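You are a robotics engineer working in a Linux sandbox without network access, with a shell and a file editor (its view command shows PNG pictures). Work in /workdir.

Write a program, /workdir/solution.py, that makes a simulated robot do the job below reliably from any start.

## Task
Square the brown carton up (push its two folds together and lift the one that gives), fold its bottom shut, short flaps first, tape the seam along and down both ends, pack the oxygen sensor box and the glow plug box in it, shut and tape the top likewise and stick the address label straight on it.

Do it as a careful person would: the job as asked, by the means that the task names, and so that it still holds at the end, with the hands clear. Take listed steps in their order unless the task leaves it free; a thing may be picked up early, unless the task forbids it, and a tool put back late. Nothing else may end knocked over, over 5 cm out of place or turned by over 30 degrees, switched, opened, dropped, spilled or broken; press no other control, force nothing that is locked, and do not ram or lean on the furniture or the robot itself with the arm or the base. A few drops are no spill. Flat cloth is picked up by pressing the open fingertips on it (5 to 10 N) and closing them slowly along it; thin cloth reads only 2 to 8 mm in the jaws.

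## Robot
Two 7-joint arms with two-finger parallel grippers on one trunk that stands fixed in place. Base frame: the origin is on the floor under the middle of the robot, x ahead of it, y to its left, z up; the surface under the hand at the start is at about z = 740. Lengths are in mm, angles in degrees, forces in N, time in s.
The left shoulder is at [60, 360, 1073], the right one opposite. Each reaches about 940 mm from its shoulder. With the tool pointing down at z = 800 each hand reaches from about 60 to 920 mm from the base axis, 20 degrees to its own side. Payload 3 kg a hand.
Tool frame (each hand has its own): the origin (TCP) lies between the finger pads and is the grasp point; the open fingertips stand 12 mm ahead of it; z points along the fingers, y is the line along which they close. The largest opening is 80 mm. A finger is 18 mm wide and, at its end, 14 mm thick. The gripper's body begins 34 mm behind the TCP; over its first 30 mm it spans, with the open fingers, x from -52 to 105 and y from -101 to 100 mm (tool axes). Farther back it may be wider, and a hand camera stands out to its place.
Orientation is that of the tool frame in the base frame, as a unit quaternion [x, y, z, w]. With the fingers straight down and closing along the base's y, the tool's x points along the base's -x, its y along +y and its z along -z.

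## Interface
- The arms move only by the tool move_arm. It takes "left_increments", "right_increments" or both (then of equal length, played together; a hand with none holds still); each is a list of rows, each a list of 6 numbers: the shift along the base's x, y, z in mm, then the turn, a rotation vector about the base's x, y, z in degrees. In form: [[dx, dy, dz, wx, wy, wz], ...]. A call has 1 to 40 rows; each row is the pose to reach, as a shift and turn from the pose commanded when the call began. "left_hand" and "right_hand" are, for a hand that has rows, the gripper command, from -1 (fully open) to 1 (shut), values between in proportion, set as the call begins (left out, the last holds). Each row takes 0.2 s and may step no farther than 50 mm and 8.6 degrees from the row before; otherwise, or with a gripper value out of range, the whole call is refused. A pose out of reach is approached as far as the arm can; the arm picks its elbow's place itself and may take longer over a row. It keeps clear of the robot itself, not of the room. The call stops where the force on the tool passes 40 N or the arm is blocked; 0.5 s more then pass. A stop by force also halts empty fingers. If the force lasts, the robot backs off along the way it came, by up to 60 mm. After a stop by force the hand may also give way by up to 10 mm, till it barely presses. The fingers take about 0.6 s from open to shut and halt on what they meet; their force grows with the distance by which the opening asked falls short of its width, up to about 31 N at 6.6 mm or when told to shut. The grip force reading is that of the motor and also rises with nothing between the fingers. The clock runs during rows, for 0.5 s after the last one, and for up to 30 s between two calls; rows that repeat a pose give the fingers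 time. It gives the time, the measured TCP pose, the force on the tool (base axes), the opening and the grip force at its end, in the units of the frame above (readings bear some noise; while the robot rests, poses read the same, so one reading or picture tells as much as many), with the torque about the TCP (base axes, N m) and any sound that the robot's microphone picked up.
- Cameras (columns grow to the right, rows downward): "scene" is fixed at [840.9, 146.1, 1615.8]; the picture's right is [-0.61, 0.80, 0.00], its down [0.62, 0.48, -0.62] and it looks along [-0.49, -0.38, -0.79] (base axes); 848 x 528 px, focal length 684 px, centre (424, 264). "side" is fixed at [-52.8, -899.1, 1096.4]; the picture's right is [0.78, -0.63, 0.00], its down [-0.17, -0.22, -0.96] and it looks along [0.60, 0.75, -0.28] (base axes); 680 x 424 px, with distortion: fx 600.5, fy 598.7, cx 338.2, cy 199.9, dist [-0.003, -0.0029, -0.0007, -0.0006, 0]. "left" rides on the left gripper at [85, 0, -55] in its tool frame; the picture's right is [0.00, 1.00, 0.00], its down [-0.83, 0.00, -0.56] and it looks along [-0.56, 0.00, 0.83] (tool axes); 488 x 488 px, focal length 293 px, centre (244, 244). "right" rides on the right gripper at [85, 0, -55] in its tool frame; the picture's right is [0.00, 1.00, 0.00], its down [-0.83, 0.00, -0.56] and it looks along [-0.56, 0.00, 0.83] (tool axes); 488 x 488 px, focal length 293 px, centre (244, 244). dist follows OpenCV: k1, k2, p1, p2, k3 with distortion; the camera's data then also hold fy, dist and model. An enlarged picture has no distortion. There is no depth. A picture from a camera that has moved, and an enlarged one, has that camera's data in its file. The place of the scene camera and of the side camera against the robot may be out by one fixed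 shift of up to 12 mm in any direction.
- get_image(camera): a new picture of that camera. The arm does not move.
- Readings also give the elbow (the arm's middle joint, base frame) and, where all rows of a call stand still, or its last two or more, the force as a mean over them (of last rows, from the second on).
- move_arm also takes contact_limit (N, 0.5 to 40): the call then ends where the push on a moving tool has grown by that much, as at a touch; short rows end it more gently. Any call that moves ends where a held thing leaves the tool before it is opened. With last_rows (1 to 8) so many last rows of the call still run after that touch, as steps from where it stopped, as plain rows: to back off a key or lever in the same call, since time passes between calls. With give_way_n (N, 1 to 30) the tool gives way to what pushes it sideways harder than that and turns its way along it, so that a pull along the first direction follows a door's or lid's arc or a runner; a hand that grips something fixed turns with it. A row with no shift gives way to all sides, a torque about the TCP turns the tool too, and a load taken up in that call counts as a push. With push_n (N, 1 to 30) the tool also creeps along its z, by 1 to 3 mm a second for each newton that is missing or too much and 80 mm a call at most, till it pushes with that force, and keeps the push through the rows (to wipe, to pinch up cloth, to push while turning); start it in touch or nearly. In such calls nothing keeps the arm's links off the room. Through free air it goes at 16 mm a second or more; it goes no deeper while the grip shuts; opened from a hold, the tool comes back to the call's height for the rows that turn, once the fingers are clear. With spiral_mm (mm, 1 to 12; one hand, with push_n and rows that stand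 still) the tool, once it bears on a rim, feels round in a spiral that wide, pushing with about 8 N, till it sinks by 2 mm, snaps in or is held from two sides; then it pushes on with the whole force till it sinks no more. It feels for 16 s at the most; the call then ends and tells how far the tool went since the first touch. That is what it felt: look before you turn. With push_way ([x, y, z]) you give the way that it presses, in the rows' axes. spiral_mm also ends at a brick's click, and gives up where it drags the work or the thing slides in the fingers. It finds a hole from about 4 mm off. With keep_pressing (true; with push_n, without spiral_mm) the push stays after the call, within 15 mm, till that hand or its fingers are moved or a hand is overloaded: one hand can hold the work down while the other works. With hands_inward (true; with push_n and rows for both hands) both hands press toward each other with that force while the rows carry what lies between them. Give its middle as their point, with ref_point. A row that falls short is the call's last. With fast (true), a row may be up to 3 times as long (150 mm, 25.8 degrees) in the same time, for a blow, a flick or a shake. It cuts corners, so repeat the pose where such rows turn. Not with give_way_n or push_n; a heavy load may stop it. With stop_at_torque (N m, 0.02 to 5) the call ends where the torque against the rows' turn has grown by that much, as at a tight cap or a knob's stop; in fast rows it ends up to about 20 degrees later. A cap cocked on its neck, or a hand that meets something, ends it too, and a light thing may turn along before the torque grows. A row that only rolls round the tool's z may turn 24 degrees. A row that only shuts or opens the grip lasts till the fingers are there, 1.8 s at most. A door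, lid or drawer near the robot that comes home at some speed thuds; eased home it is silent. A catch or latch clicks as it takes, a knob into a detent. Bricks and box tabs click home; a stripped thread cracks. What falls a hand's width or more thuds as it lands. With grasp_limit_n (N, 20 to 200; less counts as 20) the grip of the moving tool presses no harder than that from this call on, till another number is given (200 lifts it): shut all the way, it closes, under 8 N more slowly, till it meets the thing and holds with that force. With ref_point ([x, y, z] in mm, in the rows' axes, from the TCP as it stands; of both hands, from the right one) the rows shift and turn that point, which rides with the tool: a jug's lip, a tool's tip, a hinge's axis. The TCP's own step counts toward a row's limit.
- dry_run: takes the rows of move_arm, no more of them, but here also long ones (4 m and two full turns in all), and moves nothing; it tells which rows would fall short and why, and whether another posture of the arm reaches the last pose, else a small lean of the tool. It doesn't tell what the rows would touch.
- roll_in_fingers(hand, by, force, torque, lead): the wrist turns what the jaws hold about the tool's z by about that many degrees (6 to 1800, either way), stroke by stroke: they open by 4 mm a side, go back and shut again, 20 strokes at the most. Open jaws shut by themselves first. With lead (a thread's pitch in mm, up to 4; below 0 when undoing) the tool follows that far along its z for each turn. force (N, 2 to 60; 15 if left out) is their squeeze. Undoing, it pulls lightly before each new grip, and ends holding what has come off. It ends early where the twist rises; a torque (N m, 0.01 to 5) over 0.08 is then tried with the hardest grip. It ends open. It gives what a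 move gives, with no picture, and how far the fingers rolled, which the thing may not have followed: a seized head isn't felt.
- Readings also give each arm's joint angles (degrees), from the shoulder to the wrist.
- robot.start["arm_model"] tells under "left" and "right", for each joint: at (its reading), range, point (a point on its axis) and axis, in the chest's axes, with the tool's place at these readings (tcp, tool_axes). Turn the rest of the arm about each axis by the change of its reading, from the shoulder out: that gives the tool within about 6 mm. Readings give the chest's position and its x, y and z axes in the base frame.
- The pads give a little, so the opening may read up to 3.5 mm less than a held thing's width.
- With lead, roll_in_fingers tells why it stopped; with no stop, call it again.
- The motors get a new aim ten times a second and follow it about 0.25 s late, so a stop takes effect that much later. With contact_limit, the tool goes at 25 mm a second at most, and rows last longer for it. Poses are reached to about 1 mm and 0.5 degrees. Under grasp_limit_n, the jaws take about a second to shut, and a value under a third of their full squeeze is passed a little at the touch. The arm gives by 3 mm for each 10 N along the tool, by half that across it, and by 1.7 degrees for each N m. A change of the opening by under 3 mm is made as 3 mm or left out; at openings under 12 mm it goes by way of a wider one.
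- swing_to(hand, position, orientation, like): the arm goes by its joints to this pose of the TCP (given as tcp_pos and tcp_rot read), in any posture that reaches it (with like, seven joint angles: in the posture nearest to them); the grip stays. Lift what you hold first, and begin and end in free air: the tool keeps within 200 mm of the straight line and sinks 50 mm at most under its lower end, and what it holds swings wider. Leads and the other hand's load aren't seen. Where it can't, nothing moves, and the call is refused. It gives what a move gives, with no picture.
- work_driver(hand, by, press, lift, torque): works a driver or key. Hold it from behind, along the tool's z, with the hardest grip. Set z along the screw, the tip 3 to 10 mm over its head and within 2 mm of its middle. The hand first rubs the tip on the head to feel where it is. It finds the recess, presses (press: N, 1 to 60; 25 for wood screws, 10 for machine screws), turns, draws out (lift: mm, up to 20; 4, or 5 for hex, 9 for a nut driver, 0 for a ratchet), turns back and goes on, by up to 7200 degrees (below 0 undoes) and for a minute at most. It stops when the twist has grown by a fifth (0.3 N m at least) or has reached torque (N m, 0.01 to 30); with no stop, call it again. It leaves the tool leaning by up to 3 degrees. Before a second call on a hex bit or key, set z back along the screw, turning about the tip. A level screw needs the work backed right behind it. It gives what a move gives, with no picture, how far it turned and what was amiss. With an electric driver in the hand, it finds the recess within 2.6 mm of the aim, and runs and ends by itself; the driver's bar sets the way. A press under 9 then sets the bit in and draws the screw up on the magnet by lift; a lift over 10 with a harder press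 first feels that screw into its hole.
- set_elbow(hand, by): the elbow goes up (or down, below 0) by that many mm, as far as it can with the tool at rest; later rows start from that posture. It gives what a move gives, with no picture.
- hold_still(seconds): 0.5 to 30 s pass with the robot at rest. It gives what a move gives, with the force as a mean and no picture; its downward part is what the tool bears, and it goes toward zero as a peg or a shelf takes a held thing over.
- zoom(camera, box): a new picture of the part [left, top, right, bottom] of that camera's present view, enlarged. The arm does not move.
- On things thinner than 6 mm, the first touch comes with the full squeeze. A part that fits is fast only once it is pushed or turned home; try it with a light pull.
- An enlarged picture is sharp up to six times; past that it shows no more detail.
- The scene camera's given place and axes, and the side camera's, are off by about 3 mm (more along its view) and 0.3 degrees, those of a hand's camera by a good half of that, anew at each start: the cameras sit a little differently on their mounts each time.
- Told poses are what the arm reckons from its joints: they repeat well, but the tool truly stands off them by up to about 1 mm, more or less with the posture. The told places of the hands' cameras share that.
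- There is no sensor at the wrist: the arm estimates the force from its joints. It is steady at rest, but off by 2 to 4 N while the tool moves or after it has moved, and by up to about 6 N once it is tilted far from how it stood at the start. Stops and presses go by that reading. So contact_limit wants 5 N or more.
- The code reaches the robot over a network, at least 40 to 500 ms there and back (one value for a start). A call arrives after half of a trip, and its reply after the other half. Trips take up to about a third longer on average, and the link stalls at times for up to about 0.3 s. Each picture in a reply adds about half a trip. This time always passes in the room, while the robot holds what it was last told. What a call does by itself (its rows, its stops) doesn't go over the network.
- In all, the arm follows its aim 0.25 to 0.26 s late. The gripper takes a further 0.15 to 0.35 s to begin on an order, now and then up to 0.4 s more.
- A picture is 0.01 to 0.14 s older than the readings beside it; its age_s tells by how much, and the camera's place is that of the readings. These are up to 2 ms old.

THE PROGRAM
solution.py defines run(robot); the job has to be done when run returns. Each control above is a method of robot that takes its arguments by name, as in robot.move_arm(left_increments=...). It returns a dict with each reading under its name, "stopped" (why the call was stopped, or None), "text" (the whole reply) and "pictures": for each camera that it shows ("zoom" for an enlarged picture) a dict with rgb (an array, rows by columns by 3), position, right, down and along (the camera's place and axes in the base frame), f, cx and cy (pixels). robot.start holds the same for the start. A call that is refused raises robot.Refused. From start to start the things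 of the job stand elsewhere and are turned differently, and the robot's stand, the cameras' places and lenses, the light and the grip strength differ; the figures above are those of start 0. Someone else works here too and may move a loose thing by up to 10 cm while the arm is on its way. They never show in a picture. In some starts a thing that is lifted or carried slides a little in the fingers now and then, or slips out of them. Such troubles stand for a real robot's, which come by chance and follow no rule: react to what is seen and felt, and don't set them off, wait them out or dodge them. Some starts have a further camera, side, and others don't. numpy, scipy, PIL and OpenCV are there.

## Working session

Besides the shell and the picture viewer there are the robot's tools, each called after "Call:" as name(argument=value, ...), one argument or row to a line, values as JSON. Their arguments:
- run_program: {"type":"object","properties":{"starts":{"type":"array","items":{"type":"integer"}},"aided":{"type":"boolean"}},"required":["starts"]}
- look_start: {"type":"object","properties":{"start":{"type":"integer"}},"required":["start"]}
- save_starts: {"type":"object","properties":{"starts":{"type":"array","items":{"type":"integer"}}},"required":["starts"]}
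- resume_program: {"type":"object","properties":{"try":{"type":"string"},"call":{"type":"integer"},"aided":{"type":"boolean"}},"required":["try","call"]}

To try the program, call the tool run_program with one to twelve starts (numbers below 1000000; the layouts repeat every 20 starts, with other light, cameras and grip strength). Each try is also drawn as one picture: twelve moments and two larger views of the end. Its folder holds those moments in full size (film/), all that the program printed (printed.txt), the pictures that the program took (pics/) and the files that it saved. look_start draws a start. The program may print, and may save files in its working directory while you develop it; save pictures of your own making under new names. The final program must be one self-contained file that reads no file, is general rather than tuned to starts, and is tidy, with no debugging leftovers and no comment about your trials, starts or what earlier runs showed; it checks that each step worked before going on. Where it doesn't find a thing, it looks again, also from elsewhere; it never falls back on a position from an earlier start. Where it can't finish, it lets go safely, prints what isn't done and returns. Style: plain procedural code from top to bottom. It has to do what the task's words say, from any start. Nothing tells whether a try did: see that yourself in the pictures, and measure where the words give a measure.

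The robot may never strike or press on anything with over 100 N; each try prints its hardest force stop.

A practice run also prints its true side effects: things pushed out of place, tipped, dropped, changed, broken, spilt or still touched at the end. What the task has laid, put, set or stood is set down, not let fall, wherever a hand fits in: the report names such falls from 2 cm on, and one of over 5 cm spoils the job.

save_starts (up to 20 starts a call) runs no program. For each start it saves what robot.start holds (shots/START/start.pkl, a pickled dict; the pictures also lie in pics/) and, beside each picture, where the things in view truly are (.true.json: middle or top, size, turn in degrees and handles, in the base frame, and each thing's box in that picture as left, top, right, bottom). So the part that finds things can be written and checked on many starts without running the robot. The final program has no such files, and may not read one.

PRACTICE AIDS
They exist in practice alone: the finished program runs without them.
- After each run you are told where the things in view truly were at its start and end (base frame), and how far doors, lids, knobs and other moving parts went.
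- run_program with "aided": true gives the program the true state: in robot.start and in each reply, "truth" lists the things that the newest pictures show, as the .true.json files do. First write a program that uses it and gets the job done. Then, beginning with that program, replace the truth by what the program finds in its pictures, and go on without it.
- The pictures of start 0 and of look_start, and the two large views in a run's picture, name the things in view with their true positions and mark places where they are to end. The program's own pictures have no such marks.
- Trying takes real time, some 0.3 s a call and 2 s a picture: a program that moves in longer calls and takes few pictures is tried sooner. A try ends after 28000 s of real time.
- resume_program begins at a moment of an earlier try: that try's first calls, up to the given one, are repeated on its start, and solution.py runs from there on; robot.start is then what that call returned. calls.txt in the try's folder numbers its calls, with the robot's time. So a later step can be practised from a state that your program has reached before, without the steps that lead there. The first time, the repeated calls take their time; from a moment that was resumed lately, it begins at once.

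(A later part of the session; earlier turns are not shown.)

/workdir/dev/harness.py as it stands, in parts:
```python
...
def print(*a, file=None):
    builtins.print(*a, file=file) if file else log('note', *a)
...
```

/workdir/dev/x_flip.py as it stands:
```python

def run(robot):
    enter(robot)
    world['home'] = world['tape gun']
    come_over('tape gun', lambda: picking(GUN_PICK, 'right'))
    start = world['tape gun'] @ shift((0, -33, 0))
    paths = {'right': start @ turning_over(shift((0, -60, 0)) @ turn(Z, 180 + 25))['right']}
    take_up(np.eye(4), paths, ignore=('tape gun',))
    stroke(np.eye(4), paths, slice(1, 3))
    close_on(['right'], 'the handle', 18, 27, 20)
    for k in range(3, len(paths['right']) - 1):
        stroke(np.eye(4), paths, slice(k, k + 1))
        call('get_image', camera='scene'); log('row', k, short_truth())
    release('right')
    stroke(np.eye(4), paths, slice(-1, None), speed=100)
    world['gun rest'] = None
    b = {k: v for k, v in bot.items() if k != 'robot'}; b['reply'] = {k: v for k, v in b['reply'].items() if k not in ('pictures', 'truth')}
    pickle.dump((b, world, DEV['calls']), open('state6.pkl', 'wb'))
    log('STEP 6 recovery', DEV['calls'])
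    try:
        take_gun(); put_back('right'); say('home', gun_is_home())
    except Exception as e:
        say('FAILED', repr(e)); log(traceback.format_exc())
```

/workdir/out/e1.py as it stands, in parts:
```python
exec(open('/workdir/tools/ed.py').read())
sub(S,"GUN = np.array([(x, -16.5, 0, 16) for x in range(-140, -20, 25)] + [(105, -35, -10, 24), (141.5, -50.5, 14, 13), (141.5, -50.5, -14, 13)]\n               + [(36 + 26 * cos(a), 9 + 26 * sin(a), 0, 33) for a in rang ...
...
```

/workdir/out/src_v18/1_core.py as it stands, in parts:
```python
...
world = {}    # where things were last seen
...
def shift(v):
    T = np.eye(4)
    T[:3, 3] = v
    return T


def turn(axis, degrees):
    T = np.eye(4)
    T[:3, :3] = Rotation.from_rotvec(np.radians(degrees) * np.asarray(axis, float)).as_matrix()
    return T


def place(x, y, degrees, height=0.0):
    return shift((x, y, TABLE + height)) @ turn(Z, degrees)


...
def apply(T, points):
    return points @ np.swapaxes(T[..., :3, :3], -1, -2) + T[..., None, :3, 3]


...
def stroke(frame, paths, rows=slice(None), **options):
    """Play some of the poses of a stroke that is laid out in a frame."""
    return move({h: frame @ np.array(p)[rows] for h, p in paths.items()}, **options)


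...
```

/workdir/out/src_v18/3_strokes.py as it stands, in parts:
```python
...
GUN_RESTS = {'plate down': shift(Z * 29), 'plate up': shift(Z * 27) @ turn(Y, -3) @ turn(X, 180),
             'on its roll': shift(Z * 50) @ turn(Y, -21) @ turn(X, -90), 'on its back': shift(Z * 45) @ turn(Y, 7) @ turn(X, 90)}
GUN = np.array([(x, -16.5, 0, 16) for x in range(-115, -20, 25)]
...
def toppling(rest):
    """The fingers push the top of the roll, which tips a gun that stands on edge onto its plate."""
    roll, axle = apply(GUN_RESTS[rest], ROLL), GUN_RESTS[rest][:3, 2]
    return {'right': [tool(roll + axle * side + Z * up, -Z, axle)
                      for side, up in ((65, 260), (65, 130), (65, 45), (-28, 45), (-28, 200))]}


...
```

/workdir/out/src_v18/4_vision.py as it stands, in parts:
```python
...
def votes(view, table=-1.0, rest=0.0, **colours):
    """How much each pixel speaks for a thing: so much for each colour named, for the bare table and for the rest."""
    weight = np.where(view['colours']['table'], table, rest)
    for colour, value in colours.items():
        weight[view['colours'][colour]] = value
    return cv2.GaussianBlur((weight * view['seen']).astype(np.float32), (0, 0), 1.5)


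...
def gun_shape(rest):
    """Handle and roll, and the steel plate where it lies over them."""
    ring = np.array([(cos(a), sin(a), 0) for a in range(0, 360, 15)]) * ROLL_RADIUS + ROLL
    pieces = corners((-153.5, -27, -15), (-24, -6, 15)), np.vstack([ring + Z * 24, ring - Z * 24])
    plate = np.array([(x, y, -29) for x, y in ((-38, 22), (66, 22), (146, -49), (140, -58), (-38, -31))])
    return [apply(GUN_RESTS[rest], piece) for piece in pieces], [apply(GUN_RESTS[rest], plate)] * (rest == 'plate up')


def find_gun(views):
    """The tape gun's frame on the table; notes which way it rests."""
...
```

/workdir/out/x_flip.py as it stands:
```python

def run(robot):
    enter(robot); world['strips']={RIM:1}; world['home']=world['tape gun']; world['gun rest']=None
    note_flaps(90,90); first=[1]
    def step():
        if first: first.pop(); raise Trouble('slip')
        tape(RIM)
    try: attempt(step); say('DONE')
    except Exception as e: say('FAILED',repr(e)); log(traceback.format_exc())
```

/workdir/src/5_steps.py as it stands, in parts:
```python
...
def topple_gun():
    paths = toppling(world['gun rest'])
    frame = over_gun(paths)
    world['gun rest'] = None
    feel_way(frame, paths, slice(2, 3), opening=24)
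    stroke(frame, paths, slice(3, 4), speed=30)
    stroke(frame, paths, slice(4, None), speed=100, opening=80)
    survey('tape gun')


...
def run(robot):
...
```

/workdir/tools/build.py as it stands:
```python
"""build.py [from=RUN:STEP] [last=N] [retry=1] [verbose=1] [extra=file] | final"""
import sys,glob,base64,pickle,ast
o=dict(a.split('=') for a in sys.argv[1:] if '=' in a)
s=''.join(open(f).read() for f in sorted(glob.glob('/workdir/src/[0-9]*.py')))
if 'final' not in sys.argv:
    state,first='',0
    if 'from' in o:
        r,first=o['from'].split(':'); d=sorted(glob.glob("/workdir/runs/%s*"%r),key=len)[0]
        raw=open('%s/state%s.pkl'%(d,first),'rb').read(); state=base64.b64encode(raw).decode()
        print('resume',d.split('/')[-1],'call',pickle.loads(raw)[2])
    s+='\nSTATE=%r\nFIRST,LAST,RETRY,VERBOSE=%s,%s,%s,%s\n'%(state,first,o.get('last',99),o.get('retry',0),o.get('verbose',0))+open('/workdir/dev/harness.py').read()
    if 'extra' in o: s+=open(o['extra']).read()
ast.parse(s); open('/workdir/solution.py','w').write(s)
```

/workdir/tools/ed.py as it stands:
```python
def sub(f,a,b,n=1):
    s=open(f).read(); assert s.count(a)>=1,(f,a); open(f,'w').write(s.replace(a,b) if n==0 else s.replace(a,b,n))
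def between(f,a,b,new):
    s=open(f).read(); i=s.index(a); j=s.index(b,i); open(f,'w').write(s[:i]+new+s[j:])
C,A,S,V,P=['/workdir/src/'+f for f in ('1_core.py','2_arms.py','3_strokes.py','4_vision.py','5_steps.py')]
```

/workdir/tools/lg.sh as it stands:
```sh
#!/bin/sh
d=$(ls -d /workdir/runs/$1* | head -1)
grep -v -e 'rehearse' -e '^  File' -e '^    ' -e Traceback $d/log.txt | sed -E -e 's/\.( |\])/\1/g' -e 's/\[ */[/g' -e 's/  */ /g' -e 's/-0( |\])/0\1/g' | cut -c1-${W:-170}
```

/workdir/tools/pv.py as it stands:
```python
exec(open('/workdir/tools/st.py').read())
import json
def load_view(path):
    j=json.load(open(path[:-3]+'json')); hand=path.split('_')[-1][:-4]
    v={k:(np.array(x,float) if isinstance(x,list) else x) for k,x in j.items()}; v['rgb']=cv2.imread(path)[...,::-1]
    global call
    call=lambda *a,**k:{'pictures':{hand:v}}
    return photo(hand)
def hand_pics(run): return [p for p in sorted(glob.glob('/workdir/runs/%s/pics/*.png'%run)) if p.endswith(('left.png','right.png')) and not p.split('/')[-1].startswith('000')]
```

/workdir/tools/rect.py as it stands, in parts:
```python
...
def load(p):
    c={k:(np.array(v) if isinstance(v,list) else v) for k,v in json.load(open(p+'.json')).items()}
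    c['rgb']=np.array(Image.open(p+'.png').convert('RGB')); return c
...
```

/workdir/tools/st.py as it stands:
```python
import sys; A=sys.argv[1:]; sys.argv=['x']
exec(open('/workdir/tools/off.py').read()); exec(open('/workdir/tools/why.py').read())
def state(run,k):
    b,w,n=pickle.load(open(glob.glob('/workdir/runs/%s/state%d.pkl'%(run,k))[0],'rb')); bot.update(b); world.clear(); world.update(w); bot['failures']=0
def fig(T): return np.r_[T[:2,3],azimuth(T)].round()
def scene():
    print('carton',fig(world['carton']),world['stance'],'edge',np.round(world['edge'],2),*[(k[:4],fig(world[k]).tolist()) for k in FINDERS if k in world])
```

Call:
resume_program(
  try="129_start100",
  call=207,
  aided=true,
)

```text
start 100: the program ran to its end; ended at 1561 s after 514 calls; force stops 0; side effects: none; picture: runs/134_start100/film.png
truly, at the start (base frame, mm): brown carton middle [370.0, -215.0, 742.0], turned -90.0 degrees; oxygen sensor box middle [353.0, -21.0, 760.0], turned 133.0 degrees; brown carton inside top [325.0, -215.0, 828.0], turned -90.0 degrees; glow plug box middle [326.0, 179.0, 757.0], turned -155.0 degrees; address label middle [485.0, 40.0, 815.0], turned -90.0 degrees; label feeder middle [511.0, 40.0, 777.0], turned -90.0 degrees; brown carton back top flap middle [464.0, -385.0, 752.0], turned to 0.0 degrees (shut 90.0, open 0.0); brown carton back wall middle [370.0, -385.0, 752.0], turned to 178.0 degrees (shut 90.0, open 0.0); brown carton right top flap middle [460.0, -420.0, 745.0], turned to -0.0 degrees (shut 90.0, open 0.0); brown carton front top flap middle [464.0, -215.0, 742.0], turned to 0.0 degrees (shut 90.0, open 0.0); brown carton left top flap middle [460.0, -180.0, 749.0], turned to 0.0 degrees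 (shut 90.0, open 0.0); brown carton right wall middle [370.0, -420.0, 745.0], turned to 2.0 degrees (shut 90.0, open 0.0); brown carton left wall middle [370.0, -180.0, 749.0], turned to 2.0 degrees (shut 90.0, open 0.0); brown carton back bottom flap middle [276.0, -385.0, 752.0], turned to 0.0 degrees (shut 90.0, open 0.0); leaflet middle [769.0, -300.0, 873.0], turned -90.0 degrees; brown carton right bottom flap middle [280.0, -420.0, 745.0], turned to -0.0 degrees (shut 90.0, open 0.0)
truly, at the end (base frame, mm): brown carton middle [359.0, -144.0, 876.0], turned -136.0 degrees; oxygen sensor box middle [353.0, -21.0, 760.0], turned 133.0 degrees; brown carton inside top [420.0, -206.0, 921.0], turned -136.0 degrees; glow plug box middle [326.0, 179.0, 757.0], turned -155.0 degrees; address label middle [485.0, 40.0, 815.0], turned -90.0 degrees; brown carton left bottom flap middle [475.0, -151.0, 919.0], turned to 96.1 degrees (shut 90.0, open 0.0); brown carton left wall middle [506.0, -121.0, 876.0], turned to 88.9 degrees (shut 90.0, open 0.0); brown carton front bottom flap middle [389.0, -174.0, 927.0], turned to 90.5 degrees (shut 90.0, open 0.0); brown carton back bottom flap middle [448.0, -239.0, 927.0], turned to 90.5 degrees (shut 90.0, open 0.0); brown carton right bottom flap middle [363.0, -262.0, 918.0], turned to 96.5 degrees (shut 90.0, open 0.0); brown carton back wall middle [478.0, -270.0, 876.0], turned to 91.1 degrees (shut 90.0, open 0.0); label feeder middle [511.0, 40.0, 777.0], turned -90.0 degrees; brown carton right wall middle [332.0, -292.0, 876.0], turned to 88.9 degrees (shut 90.0, open 0.0)
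truly, parts that move: brown carton back top flap turns from 90 (shut) to 0 (open) degrees: 0 at the start, 0 to 1.7 on the way, 1.2 at the end; brown carton back wall turns from 90 (shut) to 0 (open) degrees: 178 at the start, 45 to 178 on the way, 91.1 at the end; brown carton right top flap turns from 90 (shut) to 0 (open) degrees: -0 at the start, -0 to -0 on the way, 0 at the end; brown carton front top flap turns from 90 (shut) to 0 (open) degrees: 0 at the start, -0.2 to 1 on the way, 0.3 at the end; brown carton left top flap turns from 90 (shut) to 0 (open) degrees: 0 at the start, 0 to 0 on the way, -0 at the end; brown carton right wall turns from 90 (shut) to 0 (open) degrees: 2 at the start, 2 to 135 on the way, 88.9 at the end; brown carton left wall turns from 90 (shut) to 0 (open) degrees: 2 at the start, 2 to 135 on the way, 88.9 at the end; brown carton back bottom flap turns from 90 (shut) to 0 (open) degrees: 0 at the start, -12.4 to 90.6 on the way, 90.5 at the end
FAILED Trouble(Trouble('could not get over the tape gun'))
```

```bash
cd /workdir && cp final_v19.py solution.py; W=150 tools/lg.sh 134_ | grep "^note\|^ gun\|DONE\|FAILED" | grep -v "note model" | cut -c1-150 | tail -30
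```

```text
 gun plate up [416.8 -753.8 6.4] [413.0, -748.0, 786.0] 1.0
 gun plate up None [413.0, -748.0, 786.0] 1.0
 gun plate up None [413.0, -748.0, 786.0] 1.0
 gun plate up [417 -753.8 6.6] [413.0, -748.0, 786.0] 1.0
 gun plate up None [413.0, -748.0, 786.0] 1.0
 gun plate up None [413.0, -748.0, 786.0] 1.0
 gun plate up [417.7 -754.1 6.2] [413.0, -748.0, 786.0] 1.0
note trouble: could not get over the tape gun
 gun plate up None [413.0, -748.0, 786.0] 1.0
note taped True
 gun on its back [410.1 -748.8 1.5] [413.0, -748.0, 786.0] 1.0
 gun on its back [407.4 -748.6 0.2] [413.0, -748.0, 786.0] 1.0
 gun on its roll [408 -744.4 2.2] [413.0, -748.0, 786.0] 1.0
note trouble: the tape gun rests another way than it seemed to
 gun on its roll None [413.0, -748.0, 786.0] 1.0
note taped True
 gun on its roll None [413.0, -748.0, 786.0] 1.0
 gun on its roll None [413.0, -748.0, 786.0] 1.0
 gun plate up [417.6 -754.5 6.5] [413.0, -748.0, 786.0] 1.0
 gun plate up None [413.0, -748.0, 786.0] 1.0
 gun plate up None [413.0, -748.0, 786.0] 1.0
 gun plate up [417.9 -753.8 6.5] [413.0, -748.0, 786.0] 1.0
 gun plate up None [413.0, -748.0, 786.0] 1.0
 gun plate up None [413.0, -748.0, 786.0] 1.0
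 gun plate up [417.9 -753.6 6.6] [413.0, -748.0, 786.0] 1.0
 gun plate up None [413.0, -748.0, 786.0] 1.0
 gun plate up None [413.0, -748.0, 786.0] 1.0
 gun plate up [418.3 -754.1 6.3] [413.0, -748.0, 786.0] 1.0
note trouble: could not get over the tape gun
FAILED Trouble(Trouble('could not get over the tape gun'))
```

```bash
cd /workdir; cmp solution.py final_v19.py && echo same; W=210 tools/lg.sh 134_ | grep -v "^ fit\|^ tape \|^hover\|^ carton\|^ edge\|^ feeder\|^ leaflet\|^ oxy\|^ glow" | sed -E 's/L\[[^]]*\] F\[[^]]*\] o[0-9]+ //' | sed -n 22,62p | cut -c1-170; grep -n "def find_gun" -B22 -A32 src/4_vision.py
```

```text
same
 #187 swing R[400 -460 1220] F[0 0 -1] o79.9 
 #188 move_ R[400 -459 1220] F[0 0 -2] o79.9 
 #191 swing R[400 -460 1220] F[0 -3 -3] o79.9 
 #192 swing R[540 -460 1220] F[-1 -1 0] o79.9 
 #193 move_ R[540 -460 1221] F[-1 -1 0] o79.9 
 gun None None [413.0, -748.0, 786.0] 1.0
 #196 swing R[540 -460 1221] F[0 -2 0] o79.9 
 #197 swing R[360 -520 1220] F[0 -1 -2] o79.9 
 #198 move_ R[361 -520 1220] F[-1 -1 -1] o79.9 
 #201 swing R[361 -519 1220] F[0 -1 0] o79.9 
 #202 swing R[500 -520 1220] F[0 -2 0] o79.9 
 #203 move_ R[501 -520 1220] F[0 -2 0] o79.9 
 gun plate up [418.3 -753.7 6.6] [413.0, -748.0, 786.0] 1.0
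 #206 swing R[282 -752 1000] F[0 -1 2] o79.9 
 #207 move_ R[282 -753 1000] F[1 1 1] o79.9 
 #208 move_ R[282 -753 1000] F[1 2 1] o79.9 
 #209 move_ R[282 -753 1000] F[1 2 1] o79.9 
 gun on its back [410 -748.7 1.5] [413.0, -748.0, 786.0] 1.0
 #211 move_ R[282 -753 1000] F[1 2 1] o79.9 
 #212 swing R[275 -736 1000] F[1 -1 2] o79.9 
 #213 move_ R[274 -736 1000] F[1 0 2] o79.9 
 #214 move_ R[275 -736 1000] F[1 0 2] o79.9 
 #215 move_ R[275 -736 1000] F[1 0 2] o79.9 
 gun on its back [407.3 -748.4 0.3] [413.0, -748.0, 786.0] 1.0
 #217 move_ R[272 -732 840] F[1 1 2] o79.9 
 gun on its roll [408.8 -744.2 2.3] [413.0, -748.0, 786.0] 1.0
note trouble: the tape gun rests another way than it seemed to
 #220 move_ R[272 -732 840] F[1 1 2] o79.9 
 #221 move_ R[272 -732 840] F[1 1 2] o79.9 
 #222 move_ R[263 -732 1069] F[2 1 0] o79.9 
 #223 swing R[264 -733 1069] F[1 2 0] o79.9 
 #224 swing R[400 -460 1220] F[0 -1 -1] o79.9 
 #225 move_ R[400 -460 1220] F[0 -2 0] o79.9 
 #228 swing R[400 -460 1220] F[1 0 0] o79.9 
 #229 swing R[540 -459 1220] F[0 0 0] o79.9 
 #230 move_ R[540 -460 1221] F[0 -2 0] o79.9 
 gun on its roll None [413.0, -748.0, 786.0] 1.0
 #233 swing R[540 -460 1221] F[-2 -1 -1] o79.9 
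 #234 swing R[508 -357 1268] F[2 -1 0] o79.9 
 #235 move_ R[508 -357 1268] F[0 -2 -1] o79.9 
 #238 swing R[508 -358 1268] F[-1 -1 0] o79.9 
169-    shape = [corners(-HALF, HALF * (1, 1, -1))] if height < RIM else []
170-    for outward, hinge, angle in zip((X, -X, Y, -Y), (SHORT_HINGE, SHORT_HINGE, LONG_HINGE, LONG_HINGE), angles):
171-        across = np.cross(Z, outward)
172-        ends = np.outer([-1, 1], across * (HALF @ np.abs(across)))
173-        top = outward * (HALF @ np.abs(outward)) + Z * hinge[2]
174-        tip = top + (Z * cos(angle) - outward * sin(angle)) * FLAP
175-        shape += [np.vstack([ends + top, ends + top * (1, 1, 0) - Z * height]), np.vstack([ends * 0.97 + top, ends * 0.97 + tip])]
176-    return [piece @ np.array([X, (sin(skew), cos(skew), 0), Z]) + Z * height for piece in shape]
177-
178-
179-def on_end_shape():
180-    return [apply(on_end(np.eye(4)), corners(-OPEN, HALF))]
181-
182-
183-def gun_shape(rest):
184-    """Handle and roll, and the steel plate where it lies over them."""
185-    ring = np.array([(cos(a), sin(a), 0) for a in range(0, 360, 15)]) * ROLL_RADIUS + ROLL
186-    pieces = corners((-153.5, -27, -15), (-24, -6, 15)), np.vstack([ring + Z * 24, ring - Z * 24])
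187-    plate = np.array([(x, y, -29) for x, y in ((-38, 22), (66, 22), (146, -49), (140, -58), (-38, -31))])
188-    return [apply(GUN_RESTS[rest], piece) for piece in pieces], [apply(GUN_RESTS[rest], plate)] * (rest == 'plate up')
189-
190-
191:def find_gun(views):
192-    """The tape gun's frame on the table; notes which way it rests."""
193-    for view in views:
194-        colours, scale = view['colours'], (view['ground'] - view['position']) @ view['along'] / view['f'] / FINE
195-        from_red = cv2.distanceTransform((~colours['red']).astype(np.uint8), cv2.DIST_L2, 3) * scale
196-        colours['tape'] = (colours['brown'] | colours['orange']) & (from_red < 85)
197-    weights = [votes(v, brown=-0.2, tape=0.3, red=1) for v in views]
198-    spots, fits = patches(views, 'red', 35, 700), []
199-    for rest in GUN_RESTS if spots else ():
200-        shape, plate = gun_shape(rest)
201-        guesses = [(*(p - turn(Z, a)[:3, :3] @ piece.mean(axis=0))[:2], a)
202-                   for p in spots for a in range(0, 360, 10) for piece in shape]
203-        guesses += [figures_of(world['tape gun'])] if 'tape gun' in world else []
204-        figures, quality = fit(views, weights, lambda: shape, guesses, hiding=plate, tries=8)
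205-        pose = place(*figures)
206-        agreement = sum(w[outline(v, shape, pose, plate) > 0].sum() for v, w in zip(views, weights))
207-        fits += [(agreement, rest, pose)] if quality > 0.4 else []
208-    if not fits:
209-        return None
210-    _, world['gun rest'], pose = max(fits, key=lambda f: f[0])
211-    parts = ((-154, -27, -29), (-18, -6, 16)), ((-18, -45, -29), (90, 63, 29)), ((90, -63, -29), (154, -10, 29))
212-    world['blocks']['tape gun'] = [block(pose @ GUN_RESTS[world['gun rest']], *part) for part in parts]
213-    return pose
214-
215-
216-def find_box(views, name):
217-    """A box's frame on the table; its print is bridged by the hull of its colour."""
218-    size, colour = BOXES[name]
219-    low, high = np.multiply(size, (-0.5, -0.5, 0)), np.multiply(size, (0.5, 0.5, 1))
220-    guesses = [(p[0], p[1], a) for p in patches(views, colour, size[2], 400) for a in range(0, 180, 20)]
221-    if not guesses:
222-        return None
223-    for view in views:
```

```bash
cd /workdir && python3 - <<'E'
import glob,json,cv2,numpy as np
P=[p for p in sorted(glob.glob('runs/134_start100/pics/*right.png'))][4:24]
T=[]
for p in P:
    j=json.load(open(p[:-3]+'json')); im=cv2.resize(cv2.imread(p),(256,256),interpolation=cv2.INTER_AREA)
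    cv2.putText(im,p.split('/')[-1][:3]+' '+str([int(x) for x in j['position']]),(2,12),0,0.42,(0,255,255),1); T.append(im)
while len(T)%5: T.append(T[0]*0)
cv2.imwrite('/tmp/g.png',np.vstack([np.hstack(T[i:i+5]) for i in range(0,len(T),5)]))
E
```

```text
(no output)
```

View /tmp/g.png

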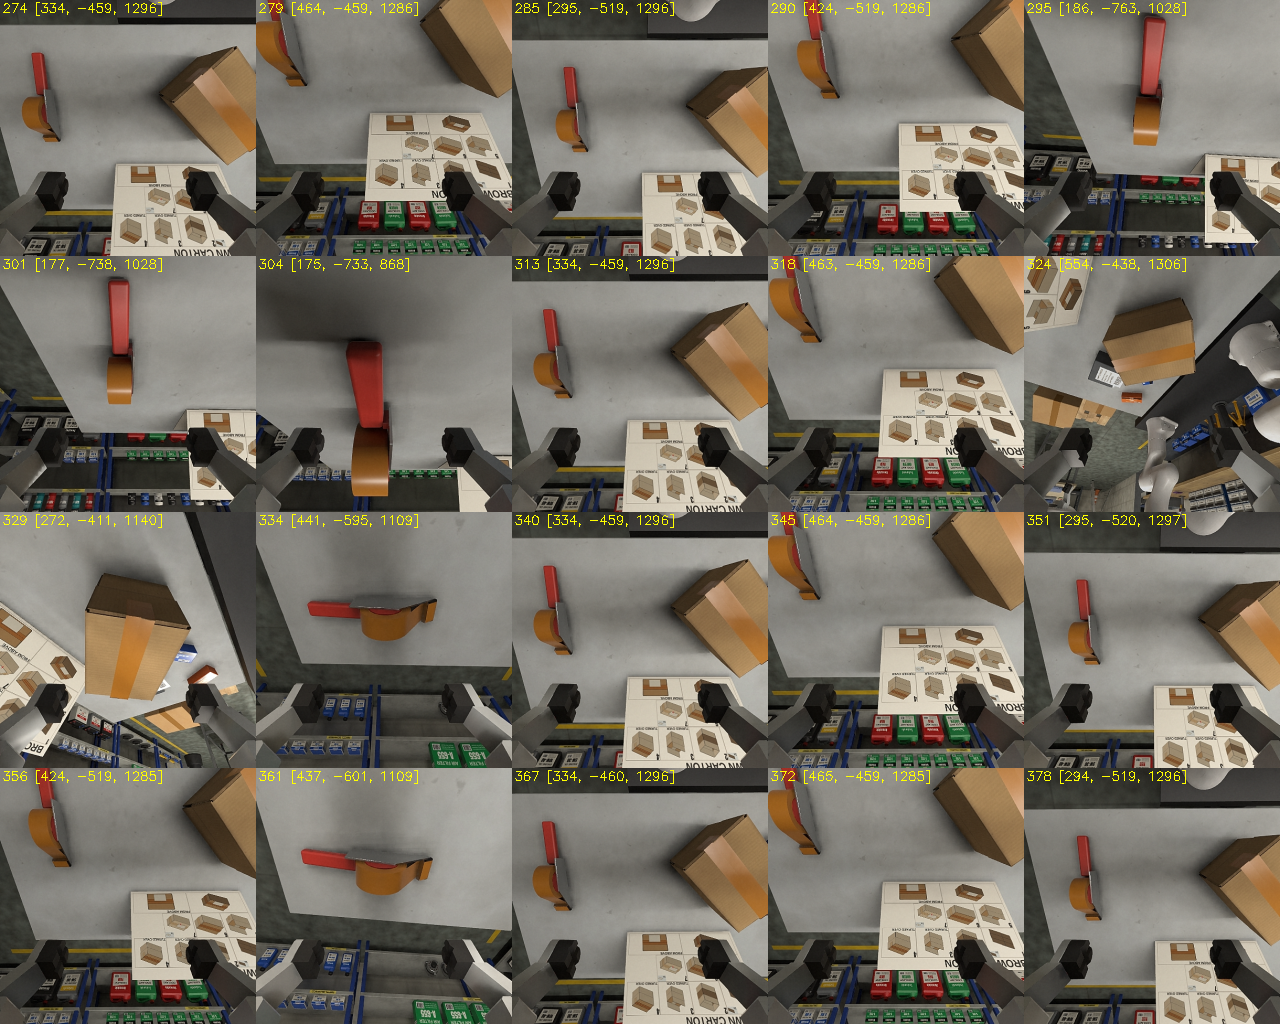

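```bash
cd /workdir; grep -n "hiding" src/4_vision.py; sed -n '/^def votes/,/^def patches/p' src/4_vision.py | head -100; sed -n '/^def outline/,/^$/p' src/4_vision.py; sed -n '/^def survey/,/^def look_round/p' src/4_vision.py | head -50;  W=210 tools/lg.sh 134_ | grep "^ gun\|^note" | head -6
```

```text
28:def outline(view, shape, pose, hiding=()):
30:    for pieces, shown in ((shape, 1), (hiding, 0)):
95:def fit(views, weights, shape_of, guesses, steps=(), inverted=(), hiding=(), tries=3):
98:    Inverted are pieces of the shape that must not have its colour; hiding are pieces of any colour that lie over it."""
104:        masks = [outline(view, shape, pose, hiding) for view in views]
204:        figures, quality = fit(views, weights, lambda: shape, guesses, hiding=plate, tries=8)
def votes(view, table=-1.0, rest=0.0, **colours):
    """How much each pixel speaks for a thing: so much for each colour named, for the bare table and for the rest."""
    weight = np.where(view['colours']['table'], table, rest)
    for colour, value in colours.items():
        weight[view['colours'][colour]] = value
    return cv2.GaussianBlur((weight * view['seen']).astype(np.float32), (0, 0), 1.5)


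def fit(views, weights, shape_of, guesses, steps=(), inverted=(), hiding=(), tries=3):
    """The best (x, y, azimuth, further figures of the shape) near the guesses, and the share of its outline that agrees.

    Inverted are pieces of the shape that must not have its colour; hiding are pieces of any colour that lie over it."""
    def total(masks):
        return sum(cv2.mean(w, m)[0] * cv2.countNonZero(m) for w, m in zip(weights, masks))

    def cover(figures):
        pose, shape = place(*figures[:3]), shape_of(*figures[3:])
        masks = [outline(view, shape, pose, hiding) for view in views]
        return total(masks) - (2 * total([outline(view, inverted, pose) for view in views]) if inverted else 0), masks

    def climb(figures, scale):
        simplex = np.vstack([figures, figures + np.diag([16, 16, 8, *steps]) * scale])
        result = minimize(lambda f: -cover(f)[0], figures, method='Nelder-Mead',
                          options=dict(initial_simplex=simplex, xatol=abs(scale), fatol=np.inf, maxfev=100 * len(figures)))
        return result.fun, result.x
    starts = sorted(np.array(guesses, float), key=lambda g: -cover(g)[0])[:tries]
    figures = min((climb(g, 2) for g in starts), key=lambda c: c[0])[1]
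    for scale in (-1, 0.4, -0.15):
        figures = climb(figures, scale)[1]
    score, masks = cover(figures)
    area = sum(np.count_nonzero(m[v['seen']]) for v, m in zip(views, masks))
    spill = [w[(cv2.dilate(m, np.ones((25, 25))) > cv2.dilate(m, np.ones((7, 7)))) & v['seen']]
             for v, w, m in zip(views, weights, masks)]
    return figures, score / max(area, 1500) - max(0, np.mean(np.r_[np.concatenate(spill), -1] > 0.5) - 0.1)


def figures_of(frame):
    return (*frame[:2, 3], azimuth(frame))


def turned_like(figures, last):
    """The frame of a thing that looks the same after half a turn, the way round that is nearer to the last."""
    return place(*figures[:2], (figures[2] - azimuth(last) + 90) % 180 - 90 + azimuth(last))


def colour_share(view, colour, shape, pose):
    """How much of a shape's outline has a colour."""
    mask = (outline(view, shape, pose) > 0) & view['seen']
    return np.count_nonzero(view['colours'][colour][mask]) / max(np.count_nonzero(mask), 200)


def over_table(points):
    depth = points[..., 0] - world['edge'][0] - world['edge'][1] * points[..., 1]
    return (depth > 0) & (depth < 650) & (points[..., 1] > -950) & (points[..., 1] < 450)


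def blobs(view, colour, z, least):
    """The place at a height, and the hull in the picture, of each patch of a colour on the table that covers so many mm2."""
    mask = cv2.morphologyEx((view['colours'][colour] & view['seen']).astype(np.uint8), cv2.MORPH_CLOSE, np.ones((9, 9)))
    for contour in cv2.findContours(mask, cv2.RETR_EXTERNAL, cv2.CHAIN_APPROX_NONE)[0]:
        point = on_plane(view, contour[:, 0].mean(axis=0) / FINE, TABLE + z)
        area = cv2.contourArea(contour) * ((point - view['position']) @ view['along'] / view['f'] / FINE) ** 2
        if area > least and over_table(point):
            yield point, cv2.convexHull(contour)


def patches(views, colour, z, least):
def outline(view, shape, pose, hiding=()):
    mask = np.zeros(view['seen'].shape, np.uint8)
    for pieces, shown in ((shape, 1), (hiding, 0)):
        for piece in pieces:
            pixels = (project(view, apply(pose, piece)) * FINE - 0.5) * 16
            cv2.fillConvexPoly(mask, cv2.convexHull(pixels.clip(-2e5, 2e5).round().astype(np.int32)), shown, cv2.LINE_8, 4)
    return mask

def survey(*names):
    """Look over the whole table for its edge and for these things; gives the pictures."""
    for again in range(3):
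        views = overview(again)
        world['edge'] = world.get('edge') or find_edge(views)
        if world['edge']:
            names = note_things(names, views)
            if not names:
                return views
    raise Trouble('could not find the ' + (', the '.join(names) or 'table'))


def look_round():
note trouble: slip
note MOVED #163 red tape gun [385.0, -636.0, 998.0] 11.0 -> [413.0, -748.0, 786.0] 1.0 90
 gun None None [413.0, -748.0, 786.0] 1.0
note taped True
 gun None None [413.0, -748.0, 786.0] 1.0
 gun plate up [418.3 -753.7 6.6] [413.0, -748.0, 786.0] 1.0
```

```bash
cd /workdir && python3 - <<'E'
exec(open('tools/ed.py').read())
sub(V,'''def outline(view, shape, pose, hiding=()):
    mask = np.zeros(view['seen'].shape, np.uint8)
    for pieces, shown in ((shape, 1), (hiding, 0)):
''','''def faces_camera(view, face):
    return np.cross(face[1] - face[0], face[2] - face[1]) @ (view['position'] - face[0]) > 0


def outline(view, shape, pose, hiding=()):
    mask = np.zeros(view['seen'].shape, np.uint8)
    for pieces, shown in ((shape, 1), ([face for face in hiding if faces_camera(view, apply(pose, face))], 0)):
''')
sub(V,"hiding are pieces of any colour that lie over it.","hiding are outer faces of any colour that cover it.")
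sub(V,'"""Handle and roll, and the steel plate where it lies over them."""','"""Handle and roll, and the outer face of the steel plate beside them."""')
sub(V,"[apply(GUN_RESTS[rest], plate)] * (rest == 'plate up')","[apply(GUN_RESTS[rest], plate)]")
E
sed -n '/^def note_things/,/^def survey/p' src/4_vision.py; sed -n '/^def look_round/,/^$/p' src/4_vision.py;  sed -n '/^def overview/,/^$/p' src/4_vision.py
cat > out/gunv.py <<'E'
exec(open('/workdir/tools/pv.py').read())
state('133_start100',6); home=world['tape gun']
_fit=fit; rec=[]
def fit(views,weights,shape_of,*a,**k):
    f,q=_fit(views,weights,shape_of,*a,**k)
    rec.append('%.2f/%d'%(q,sum(w[outline(v, shape_of(), place(*f), k['hiding']) > 0].sum() for v, w in zip(views, weights))/100)); return f,q
def t(run,*ns):
    views=[load_view('/workdir/runs/%s/pics/%03d_right.png'%(run,n)) for n in ns]; rec.clear(); world['gun rest']=None; t0=time.time()
    p=find_gun(views); print(run[:3],ns,world['gun rest'],None if p is None else fig(p),rec,'%.1fs'%(time.time()-t0),flush=True)
for ns in [(274,279),(285,290),(295,),(301,),(304,),(334,),(361,),(351,356)]: t('134_start100',*ns)
for ns in [(202,),(204,),(252,257),(284,),(286,),(5,11)]: t('129_start100',*ns)
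t('130_start100',293)
E
python3 out/gunv.py
```

```text
def note_things(names, views):
    """Note where these things lie; gives those that do not show."""
    found = {name: FINDERS[name](views) for name in names}
    world.update({name: pose for name, pose in found.items() if pose is not None})
    return [name for name in names if found[name] is None]


def survey(*names):
def look_round():
    """Loose things may have been moved since they were last seen."""
    rest = world.get('gun rest')
    note_things([name for name in ('tape gun', *BOXES) if name in world['blocks']], overview())
    world['gun rest'] = rest

def overview(again=0):
    views = []
    for x, back in ((400, 16), (540, 8)):
        fingers = -Z * cos(back) - X * sin(back)
        take_up(np.eye(4), {h: [tool((x - 40 * again, -220 + (240 + 60 * again) * SIDE[h], 1220), fingers, -X)]
                            for h in free_hands()})
        if min(reading(h, 'opening') for h in free_hands()) < 75:
            jaws(free_hands(), 80)
        views += [photo(h) for h in free_hands()]
    return views

134 (274, 279) on its back [ 415. -752.   -8.] ['0.19/93', '0.39/109', '0.23/113', '0.48/194'] 5.2s
134 (285, 290) on its back [ 416. -752.   -6.] ['0.23/105', '0.43/105', '0.32/144', '0.54/210'] 3.9s
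134 (295,) on its back [ 410. -749.    2.] ['0.16/133', '0.57/134', '0.58/223', '0.60/231'] 1.9s
134 (301,) on its back [ 407. -748.    0.] ['0.09/99', '0.56/128', '0.56/207', '0.58/216'] 2.2s
134 (304,) on its roll [ 409. -744.    2.] ['0.20/217', '0.40/254', '0.56/410', '0.49/388'] 2.7s
134 (334,) on its back [ 427. -750.   -6.] ['0.21/80', '0.35/82', '0.30/112', '0.47/156'] 2.5s
134 (361,) on its back [ 428. -751.   -6.] ['0.22/82', '0.35/70', '0.32/121', '0.48/165'] 2.1s
134 (351, 356) on its back [ 416. -752.   -6.] ['0.23/106', '0.43/106', '0.33/145', '0.54/211'] 5.2s
129 (202,) plate down [ 387. -635.   11.] ['0.62/331', '0.41/176', '0.51/257', '0.51/258'] 2.7s
129 (204,) plate down [ 385. -636.   11.] ['0.69/991', '0.97/645', '0.67/776', '0.46/798'] 3.6s
129 (252, 257) plate up [ 276. -704.   98.] ['0.83/38', '0.60/73', '0.57/31', '0.54/30'] 5.9s
129 (284,) plate up [ 261. -716.   95.] ['0.78/141', '0.60/155', '0.54/124', '0.54/143'] 2.3s
129 (286,) plate up [ 256. -719.   95.] ['0.07/226', '0.45/245', '0.07/192', '0.09/242'] 3.3s
129 (5, 11) plate down [ 384. -637.   11.] ['0.65/292', '0.44/100', '0.65/251', '0.60/216'] 5.7s
130 (293,) plate up [ 346. -714.   34.] ['0.31/47', '0.65/115', '0.22/40', '0.21/39'] 2.5s
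```

```bash
cd /workdir && cat > out/gunv2.py <<'E'
exec(open('/workdir/tools/pv.py').read())
state('133_start100',6); T=[]
for n in (285,301,334):
    v=load_view('/workdir/runs/134_start100/pics/%03d_right.png'%n); find_gun([v]); shape,plate=gun_shape('on its back')
    m=outline(v,shape,place(411,-748,1),plate); im=cv2.resize(np.ascontiguousarray(v['rgb'][...,::-1]),m.shape[::-1])
    w=votes(v,brown=-0.2,tape=0.3,red=1); wi=cv2.cvtColor(((w+1)*127).astype(np.uint8),cv2.COLOR_GRAY2BGR)
    ys,xs=np.nonzero(m); cx,cy=int(xs.mean()),int(ys.mean()); r=int(max(np.ptp(xs),np.ptp(ys))*0.8); col=[]
    for i in (im,wi):
        cv2.drawContours(i,cv2.findContours(m,cv2.RETR_LIST,cv2.CHAIN_APPROX_NONE)[0],-1,(0,255,0),1)
        col.append(cv2.resize(cv2.getRectSubPix(i,(2*r,2*r),(cx,cy)),(330,330)))
    T.append(np.vstack(col))
cv2.imwrite('/tmp/g.png',np.hstack(T))
E
python3 out/gunv2.py
```

```text
(no output)
```

View /tmp/g.png

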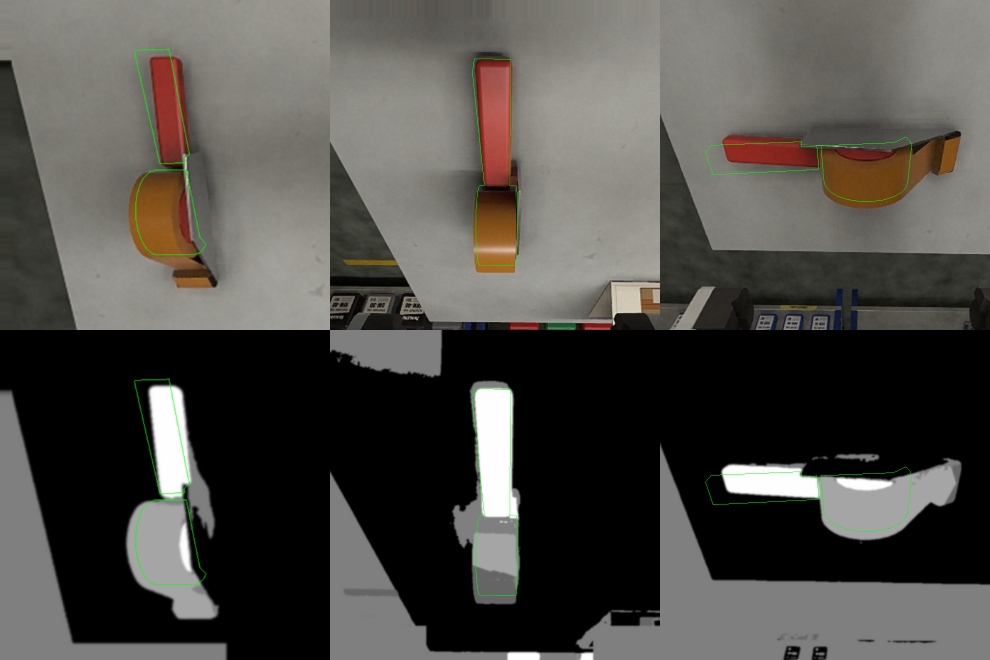

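```bash
cd /workdir && python3 - <<'E'
exec(open('tools/ed.py').read())
sub(S,"shift(Z * 45) @ turn(Y, 7) @ turn(X, 90)","shift(Z * 45) @ turn(Y, -7) @ turn(X, 90)")
E
python3 out/gunv.py; python3 tools/build.py from=133_start100:6 last=7 retry=1 verbose=4 extra=out/x_flip.py
```

```text
134 (274, 279) on its back [ 414. -752.   -0.] ['0.19/93', '0.39/109', '0.23/113', '0.51/204'] 5.3s
134 (285, 290) on its back [ 414. -752.   -0.] ['0.23/105', '0.43/105', '0.32/144', '0.55/216'] 5.0s
134 (295,) on its roll [ 410. -749.    1.] ['0.16/133', '0.57/134', '0.58/223', '0.57/213'] 2.3s
134 (301,) on its roll [ 409. -748.    1.] ['0.09/99', '0.56/128', '0.56/207', '0.56/198'] 1.8s
134 (304,) on its roll [ 409. -744.    2.] ['0.20/217', '0.40/254', '0.56/410', '0.54/396'] 2.5s
134 (334,) on its back [ 413. -751.   -0.] ['0.21/80', '0.35/82', '0.30/112', '0.56/178'] 2.0s
134 (361,) on its back [ 413. -751.   -0.] ['0.22/82', '0.35/70', '0.32/121', '0.56/186'] 2.2s
134 (351, 356) on its back [ 414. -752.   -0.] ['0.23/106', '0.43/106', '0.33/145', '0.55/217'] 4.3s
129 (202,) plate down [ 387. -635.   11.] ['0.62/331', '0.41/176', '0.51/257', '0.52/258'] 2.6s
129 (204,) plate down [ 385. -636.   11.] ['0.69/991', '0.97/645', '0.67/776', '0.47/735'] 3.4s
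129 (252, 257) plate up [ 276. -704.   98.] ['0.83/38', '0.60/73', '0.57/31', '0.59/32'] 4.6s
129 (284,) plate up [ 261. -716.   95.] ['0.78/141', '0.60/155', '0.54/124', '0.56/123'] 2.1s
129 (286,) plate up [ 256. -719.   95.] ['0.07/226', '0.45/245', '0.07/192', '0.06/201'] 3.0s
129 (5, 11) plate down [ 384. -637.   11.] ['0.65/292', '0.44/100', '0.65/251', '0.61/215'] 5.5s
130 (293,) plate up [ 346. -714.   34.] ['0.31/47', '0.65/115', '0.22/40', '0.27/45'] 2.8s
resume 133_start100 call 160
```

Call:
resume_program(
  try="129_start100",
  call=207,
  aided=true,
)

```text
start 100: the program ran to its end; ended at 1036 s after 230 calls; force stops 0; side effects: none; picture: runs/135_start100/film.png
truly, at the start (base frame, mm): brown carton middle [370.0, -215.0, 742.0], turned -90.0 degrees; oxygen sensor box middle [353.0, -21.0, 760.0], turned 133.0 degrees; brown carton inside top [325.0, -215.0, 828.0], turned -90.0 degrees; glow plug box middle [326.0, 179.0, 757.0], turned -155.0 degrees; address label middle [485.0, 40.0, 815.0], turned -90.0 degrees; label feeder middle [511.0, 40.0, 777.0], turned -90.0 degrees; brown carton back top flap middle [464.0, -385.0, 752.0], turned to 0.0 degrees (shut 90.0, open 0.0); brown carton back wall middle [370.0, -385.0, 752.0], turned to 178.0 degrees (shut 90.0, open 0.0); brown carton right top flap middle [460.0, -420.0, 745.0], turned to -0.0 degrees (shut 90.0, open 0.0); brown carton front top flap middle [464.0, -215.0, 742.0], turned to 0.0 degrees (shut 90.0, open 0.0); brown carton left top flap middle [460.0, -180.0, 749.0], turned to 0.0 degrees (shut 90.0, open 0.0); brown carton right wall middle [370.0, -420.0, 745.0], turned to 2.0 degrees (shut 90.0, open 0.0); brown carton left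 wall middle [370.0, -180.0, 749.0], turned to 2.0 degrees (shut 90.0, open 0.0); brown carton back bottom flap middle [276.0, -385.0, 752.0], turned to 0.0 degrees (shut 90.0, open 0.0); leaflet middle [769.0, -300.0, 873.0], turned -90.0 degrees; brown carton right bottom flap middle [280.0, -420.0, 745.0], turned to -0.0 degrees (shut 90.0, open 0.0)
truly, at the end (base frame, mm): brown carton middle [359.0, -144.0, 876.0], turned -136.0 degrees; oxygen sensor box middle [353.0, -21.0, 760.0], turned 133.0 degrees; brown carton inside top [420.0, -206.0, 921.0], turned -136.0 degrees; glow plug box middle [326.0, 179.0, 757.0], turned -155.0 degrees; address label middle [485.0, 40.0, 815.0], turned -90.0 degrees; brown carton left bottom flap middle [475.0, -151.0, 919.0], turned to 96.1 degrees (shut 90.0, open 0.0); brown carton right bottom flap middle [363.0, -262.0, 918.0], turned to 96.5 degrees (shut 90.0, open 0.0); brown carton left wall middle [506.0, -121.0, 876.0], turned to 88.9 degrees (shut 90.0, open 0.0); brown carton back bottom flap middle [448.0, -239.0, 927.0], turned to 90.5 degrees (shut 90.0, open 0.0); brown carton right wall middle [332.0, -292.0, 876.0], turned to 88.9 degrees (shut 90.0, open 0.0); brown carton front bottom flap middle [389.0, -174.0, 927.0], turned to 90.5 degrees (shut 90.0, open 0.0); brown carton back wall middle [478.0, -270.0, 876.0], turned to 91.1 degrees (shut 90.0, open 0.0); brown carton left top flap middle [506.0, -121.0, 787.0], turned to -0.0 degrees (shut 90.0, open 0.0); label feeder middle [511.0, 40.0, 777.0], turned -90.0 degrees; brown carton right top flap middle [332.0, -292.0, 787.0], turned to 0.0 degrees (shut 90.0, open 0.0); brown carton back top flap middle [478.0, -269.0, 783.0], turned to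 1.2 degrees (shut 90.0, open 0.0)
truly, parts that move: brown carton back top flap turns from 90 (shut) to 0 (open) degrees: 0 at the start, 0 to 1.7 on the way, 1.2 at the end; brown carton back wall turns from 90 (shut) to 0 (open) degrees: 178 at the start, 45 to 178 on the way, 91.1 at the end; brown carton right top flap turns from 90 (shut) to 0 (open) degrees: -0 at the start, -0 to -0 on the way, 0 at the end; brown carton front top flap turns from 90 (shut) to 0 (open) degrees: 0 at the start, -0.2 to 1 on the way, 0.3 at the end; brown carton left top flap turns from 90 (shut) to 0 (open) degrees: 0 at the start, 0 to 0 on the way, -0 at the end; brown carton right wall turns from 90 (shut) to 0 (open) degrees: 2 at the start, 2 to 135 on the way, 88.9 at the end; brown carton left wall turns from 90 (shut) to 0 (open) degrees: 2 at the start, 2 to 135 on the way, 88.9 at the end; brown carton back bottom flap turns from 90 (shut) to 0 (open) degrees: 0 at the start, -12.4 to 90.6 on the way, 90.5 at the end
FAILED Trouble(Trouble('the arms have no room for this'))
```

```bash
cd /workdir && cp final_v19.py solution.py; W=150 tools/lg.sh 135_ | grep "^note\|^ gun\|DONE\|FAILED" | grep -v "note model" | cut -c1-130 | head -40
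```

```text
note trouble: slip
note MOVED #163 red tape gun [385.0, -636.0, 998.0] 11.0 -> [413.0, -748.0, 786.0] 1.0 90
 gun on its back [414.2 -752.6 -0.1] [413.0, -748.0, 786.0] 1.0
note taped True
 gun on its back [414 -752.3 -0.2] [413.0, -748.0, 786.0] 1.0
 gun on its back [415 -748.5 0.4] [413.0, -748.0, 786.0] 1.0
 gun on its back [414.8 -748.1 0.4] [413.0, -748.0, 786.0] 1.0
note MOVED #204 red tape gun [413.0, -748.0, 786.0] 1.0 -> [406.0, -691.0, 786.0] 20.0 90
 gun on its back [407.4 -693.6 19.4] [406.0, -690.0, 786.0] 20.0
note trouble: the tape gun does not lie on its plate
 gun on its back [407.4 -693.8 19.5] [406.0, -690.0, 786.0] 20.0
note taped True
 gun on its back [408.3 -689.6 19.9] [406.0, -690.0, 786.0] 20.0
 gun on its back [408 -689.8 19.9] [406.0, -690.0, 786.0] 20.0
note MOVED #247 red tape gun [406.0, -690.0, 786.0] 20.0 -> [381.0, -639.0, 786.0] 40.0 90
 gun on its back [382 -640.4 39.3] [380.0, -638.0, 786.0] 40.0
note trouble: the tape gun does not lie on its plate
 gun on its back [381.9 -641 39.4] [380.0, -638.0, 786.0] 40.0
note taped True
 gun on its back [382 -636.7 39.7] [380.0, -638.0, 786.0] 40.0
 gun on its back [381.8 -636.3 39.8] [380.0, -638.0, 786.0] 40.0
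note MOVED #290 red tape gun [380.0, -638.0, 786.0] 40.0 -> [338.0, -598.0, 786.0] 60.0 90
 gun on its back [341.9 -595.4 59 ] [338.0, -598.0, 786.0] 60.0
note trouble: the tape gun does not lie on its plate
 gun on its back [341 -596.5 59.1] [338.0, -598.0, 786.0] 60.0
note taped True
 gun on its back [339.3 -595.9 59.4] [338.0, -598.0, 786.0] 60.0
 gun on its back [338.9 -596.3 59.3] [338.0, -598.0, 786.0] 60.0
note MOVED #333 red tape gun [338.0, -598.0, 786.0] 60.0 -> [285.0, -575.0, 786.0] 79.0 90
 gun on its roll [284.2 -573 79.4] [283.0, -575.0, 786.0] 79.0
note trouble: the tape gun does not lie on its plate
 gun on its roll [284.6 -573.5 79.1] [283.0, -575.0, 786.0] 79.0
note taped True
note trouble: the arms have no room for this
 gun on its roll [284 -574.3 79.3] [283.0, -575.0, 786.0] 79.0
note taped True
note trouble: the arms have no room for this
FAILED Trouble(Trouble('the arms have no room for this'))
```

```bash
cd /workdir && python3 - <<'E'
exec(open('tools/ed.py').read())
sub(S,'"""The fingers push the top of the roll, which tips a gun that stands on edge onto its plate."""','"""The fingers push the top of the roll over and up, which tips a gun that stands on edge onto its plate."""')
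sub(S,"((65, 260), (65, 130), (65, 45), (-28, 45), (-28, 200))","((65, 260), (65, 130), (65, 28), (40, 28), (10, 58), (-38, 76), (-38, 200))")
sub(P,'''    stroke(frame, paths, slice(3, 4), speed=30)
    stroke(frame, paths, slice(4, None), speed=100, opening=80)
''','''    stroke(frame, paths, slice(3, -1), speed=30)
    stroke(frame, paths, slice(-1, None), speed=100, opening=80)
''')
E
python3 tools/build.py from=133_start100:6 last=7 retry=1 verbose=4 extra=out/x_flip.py
```

```text
resume 133_start100 call 160
```

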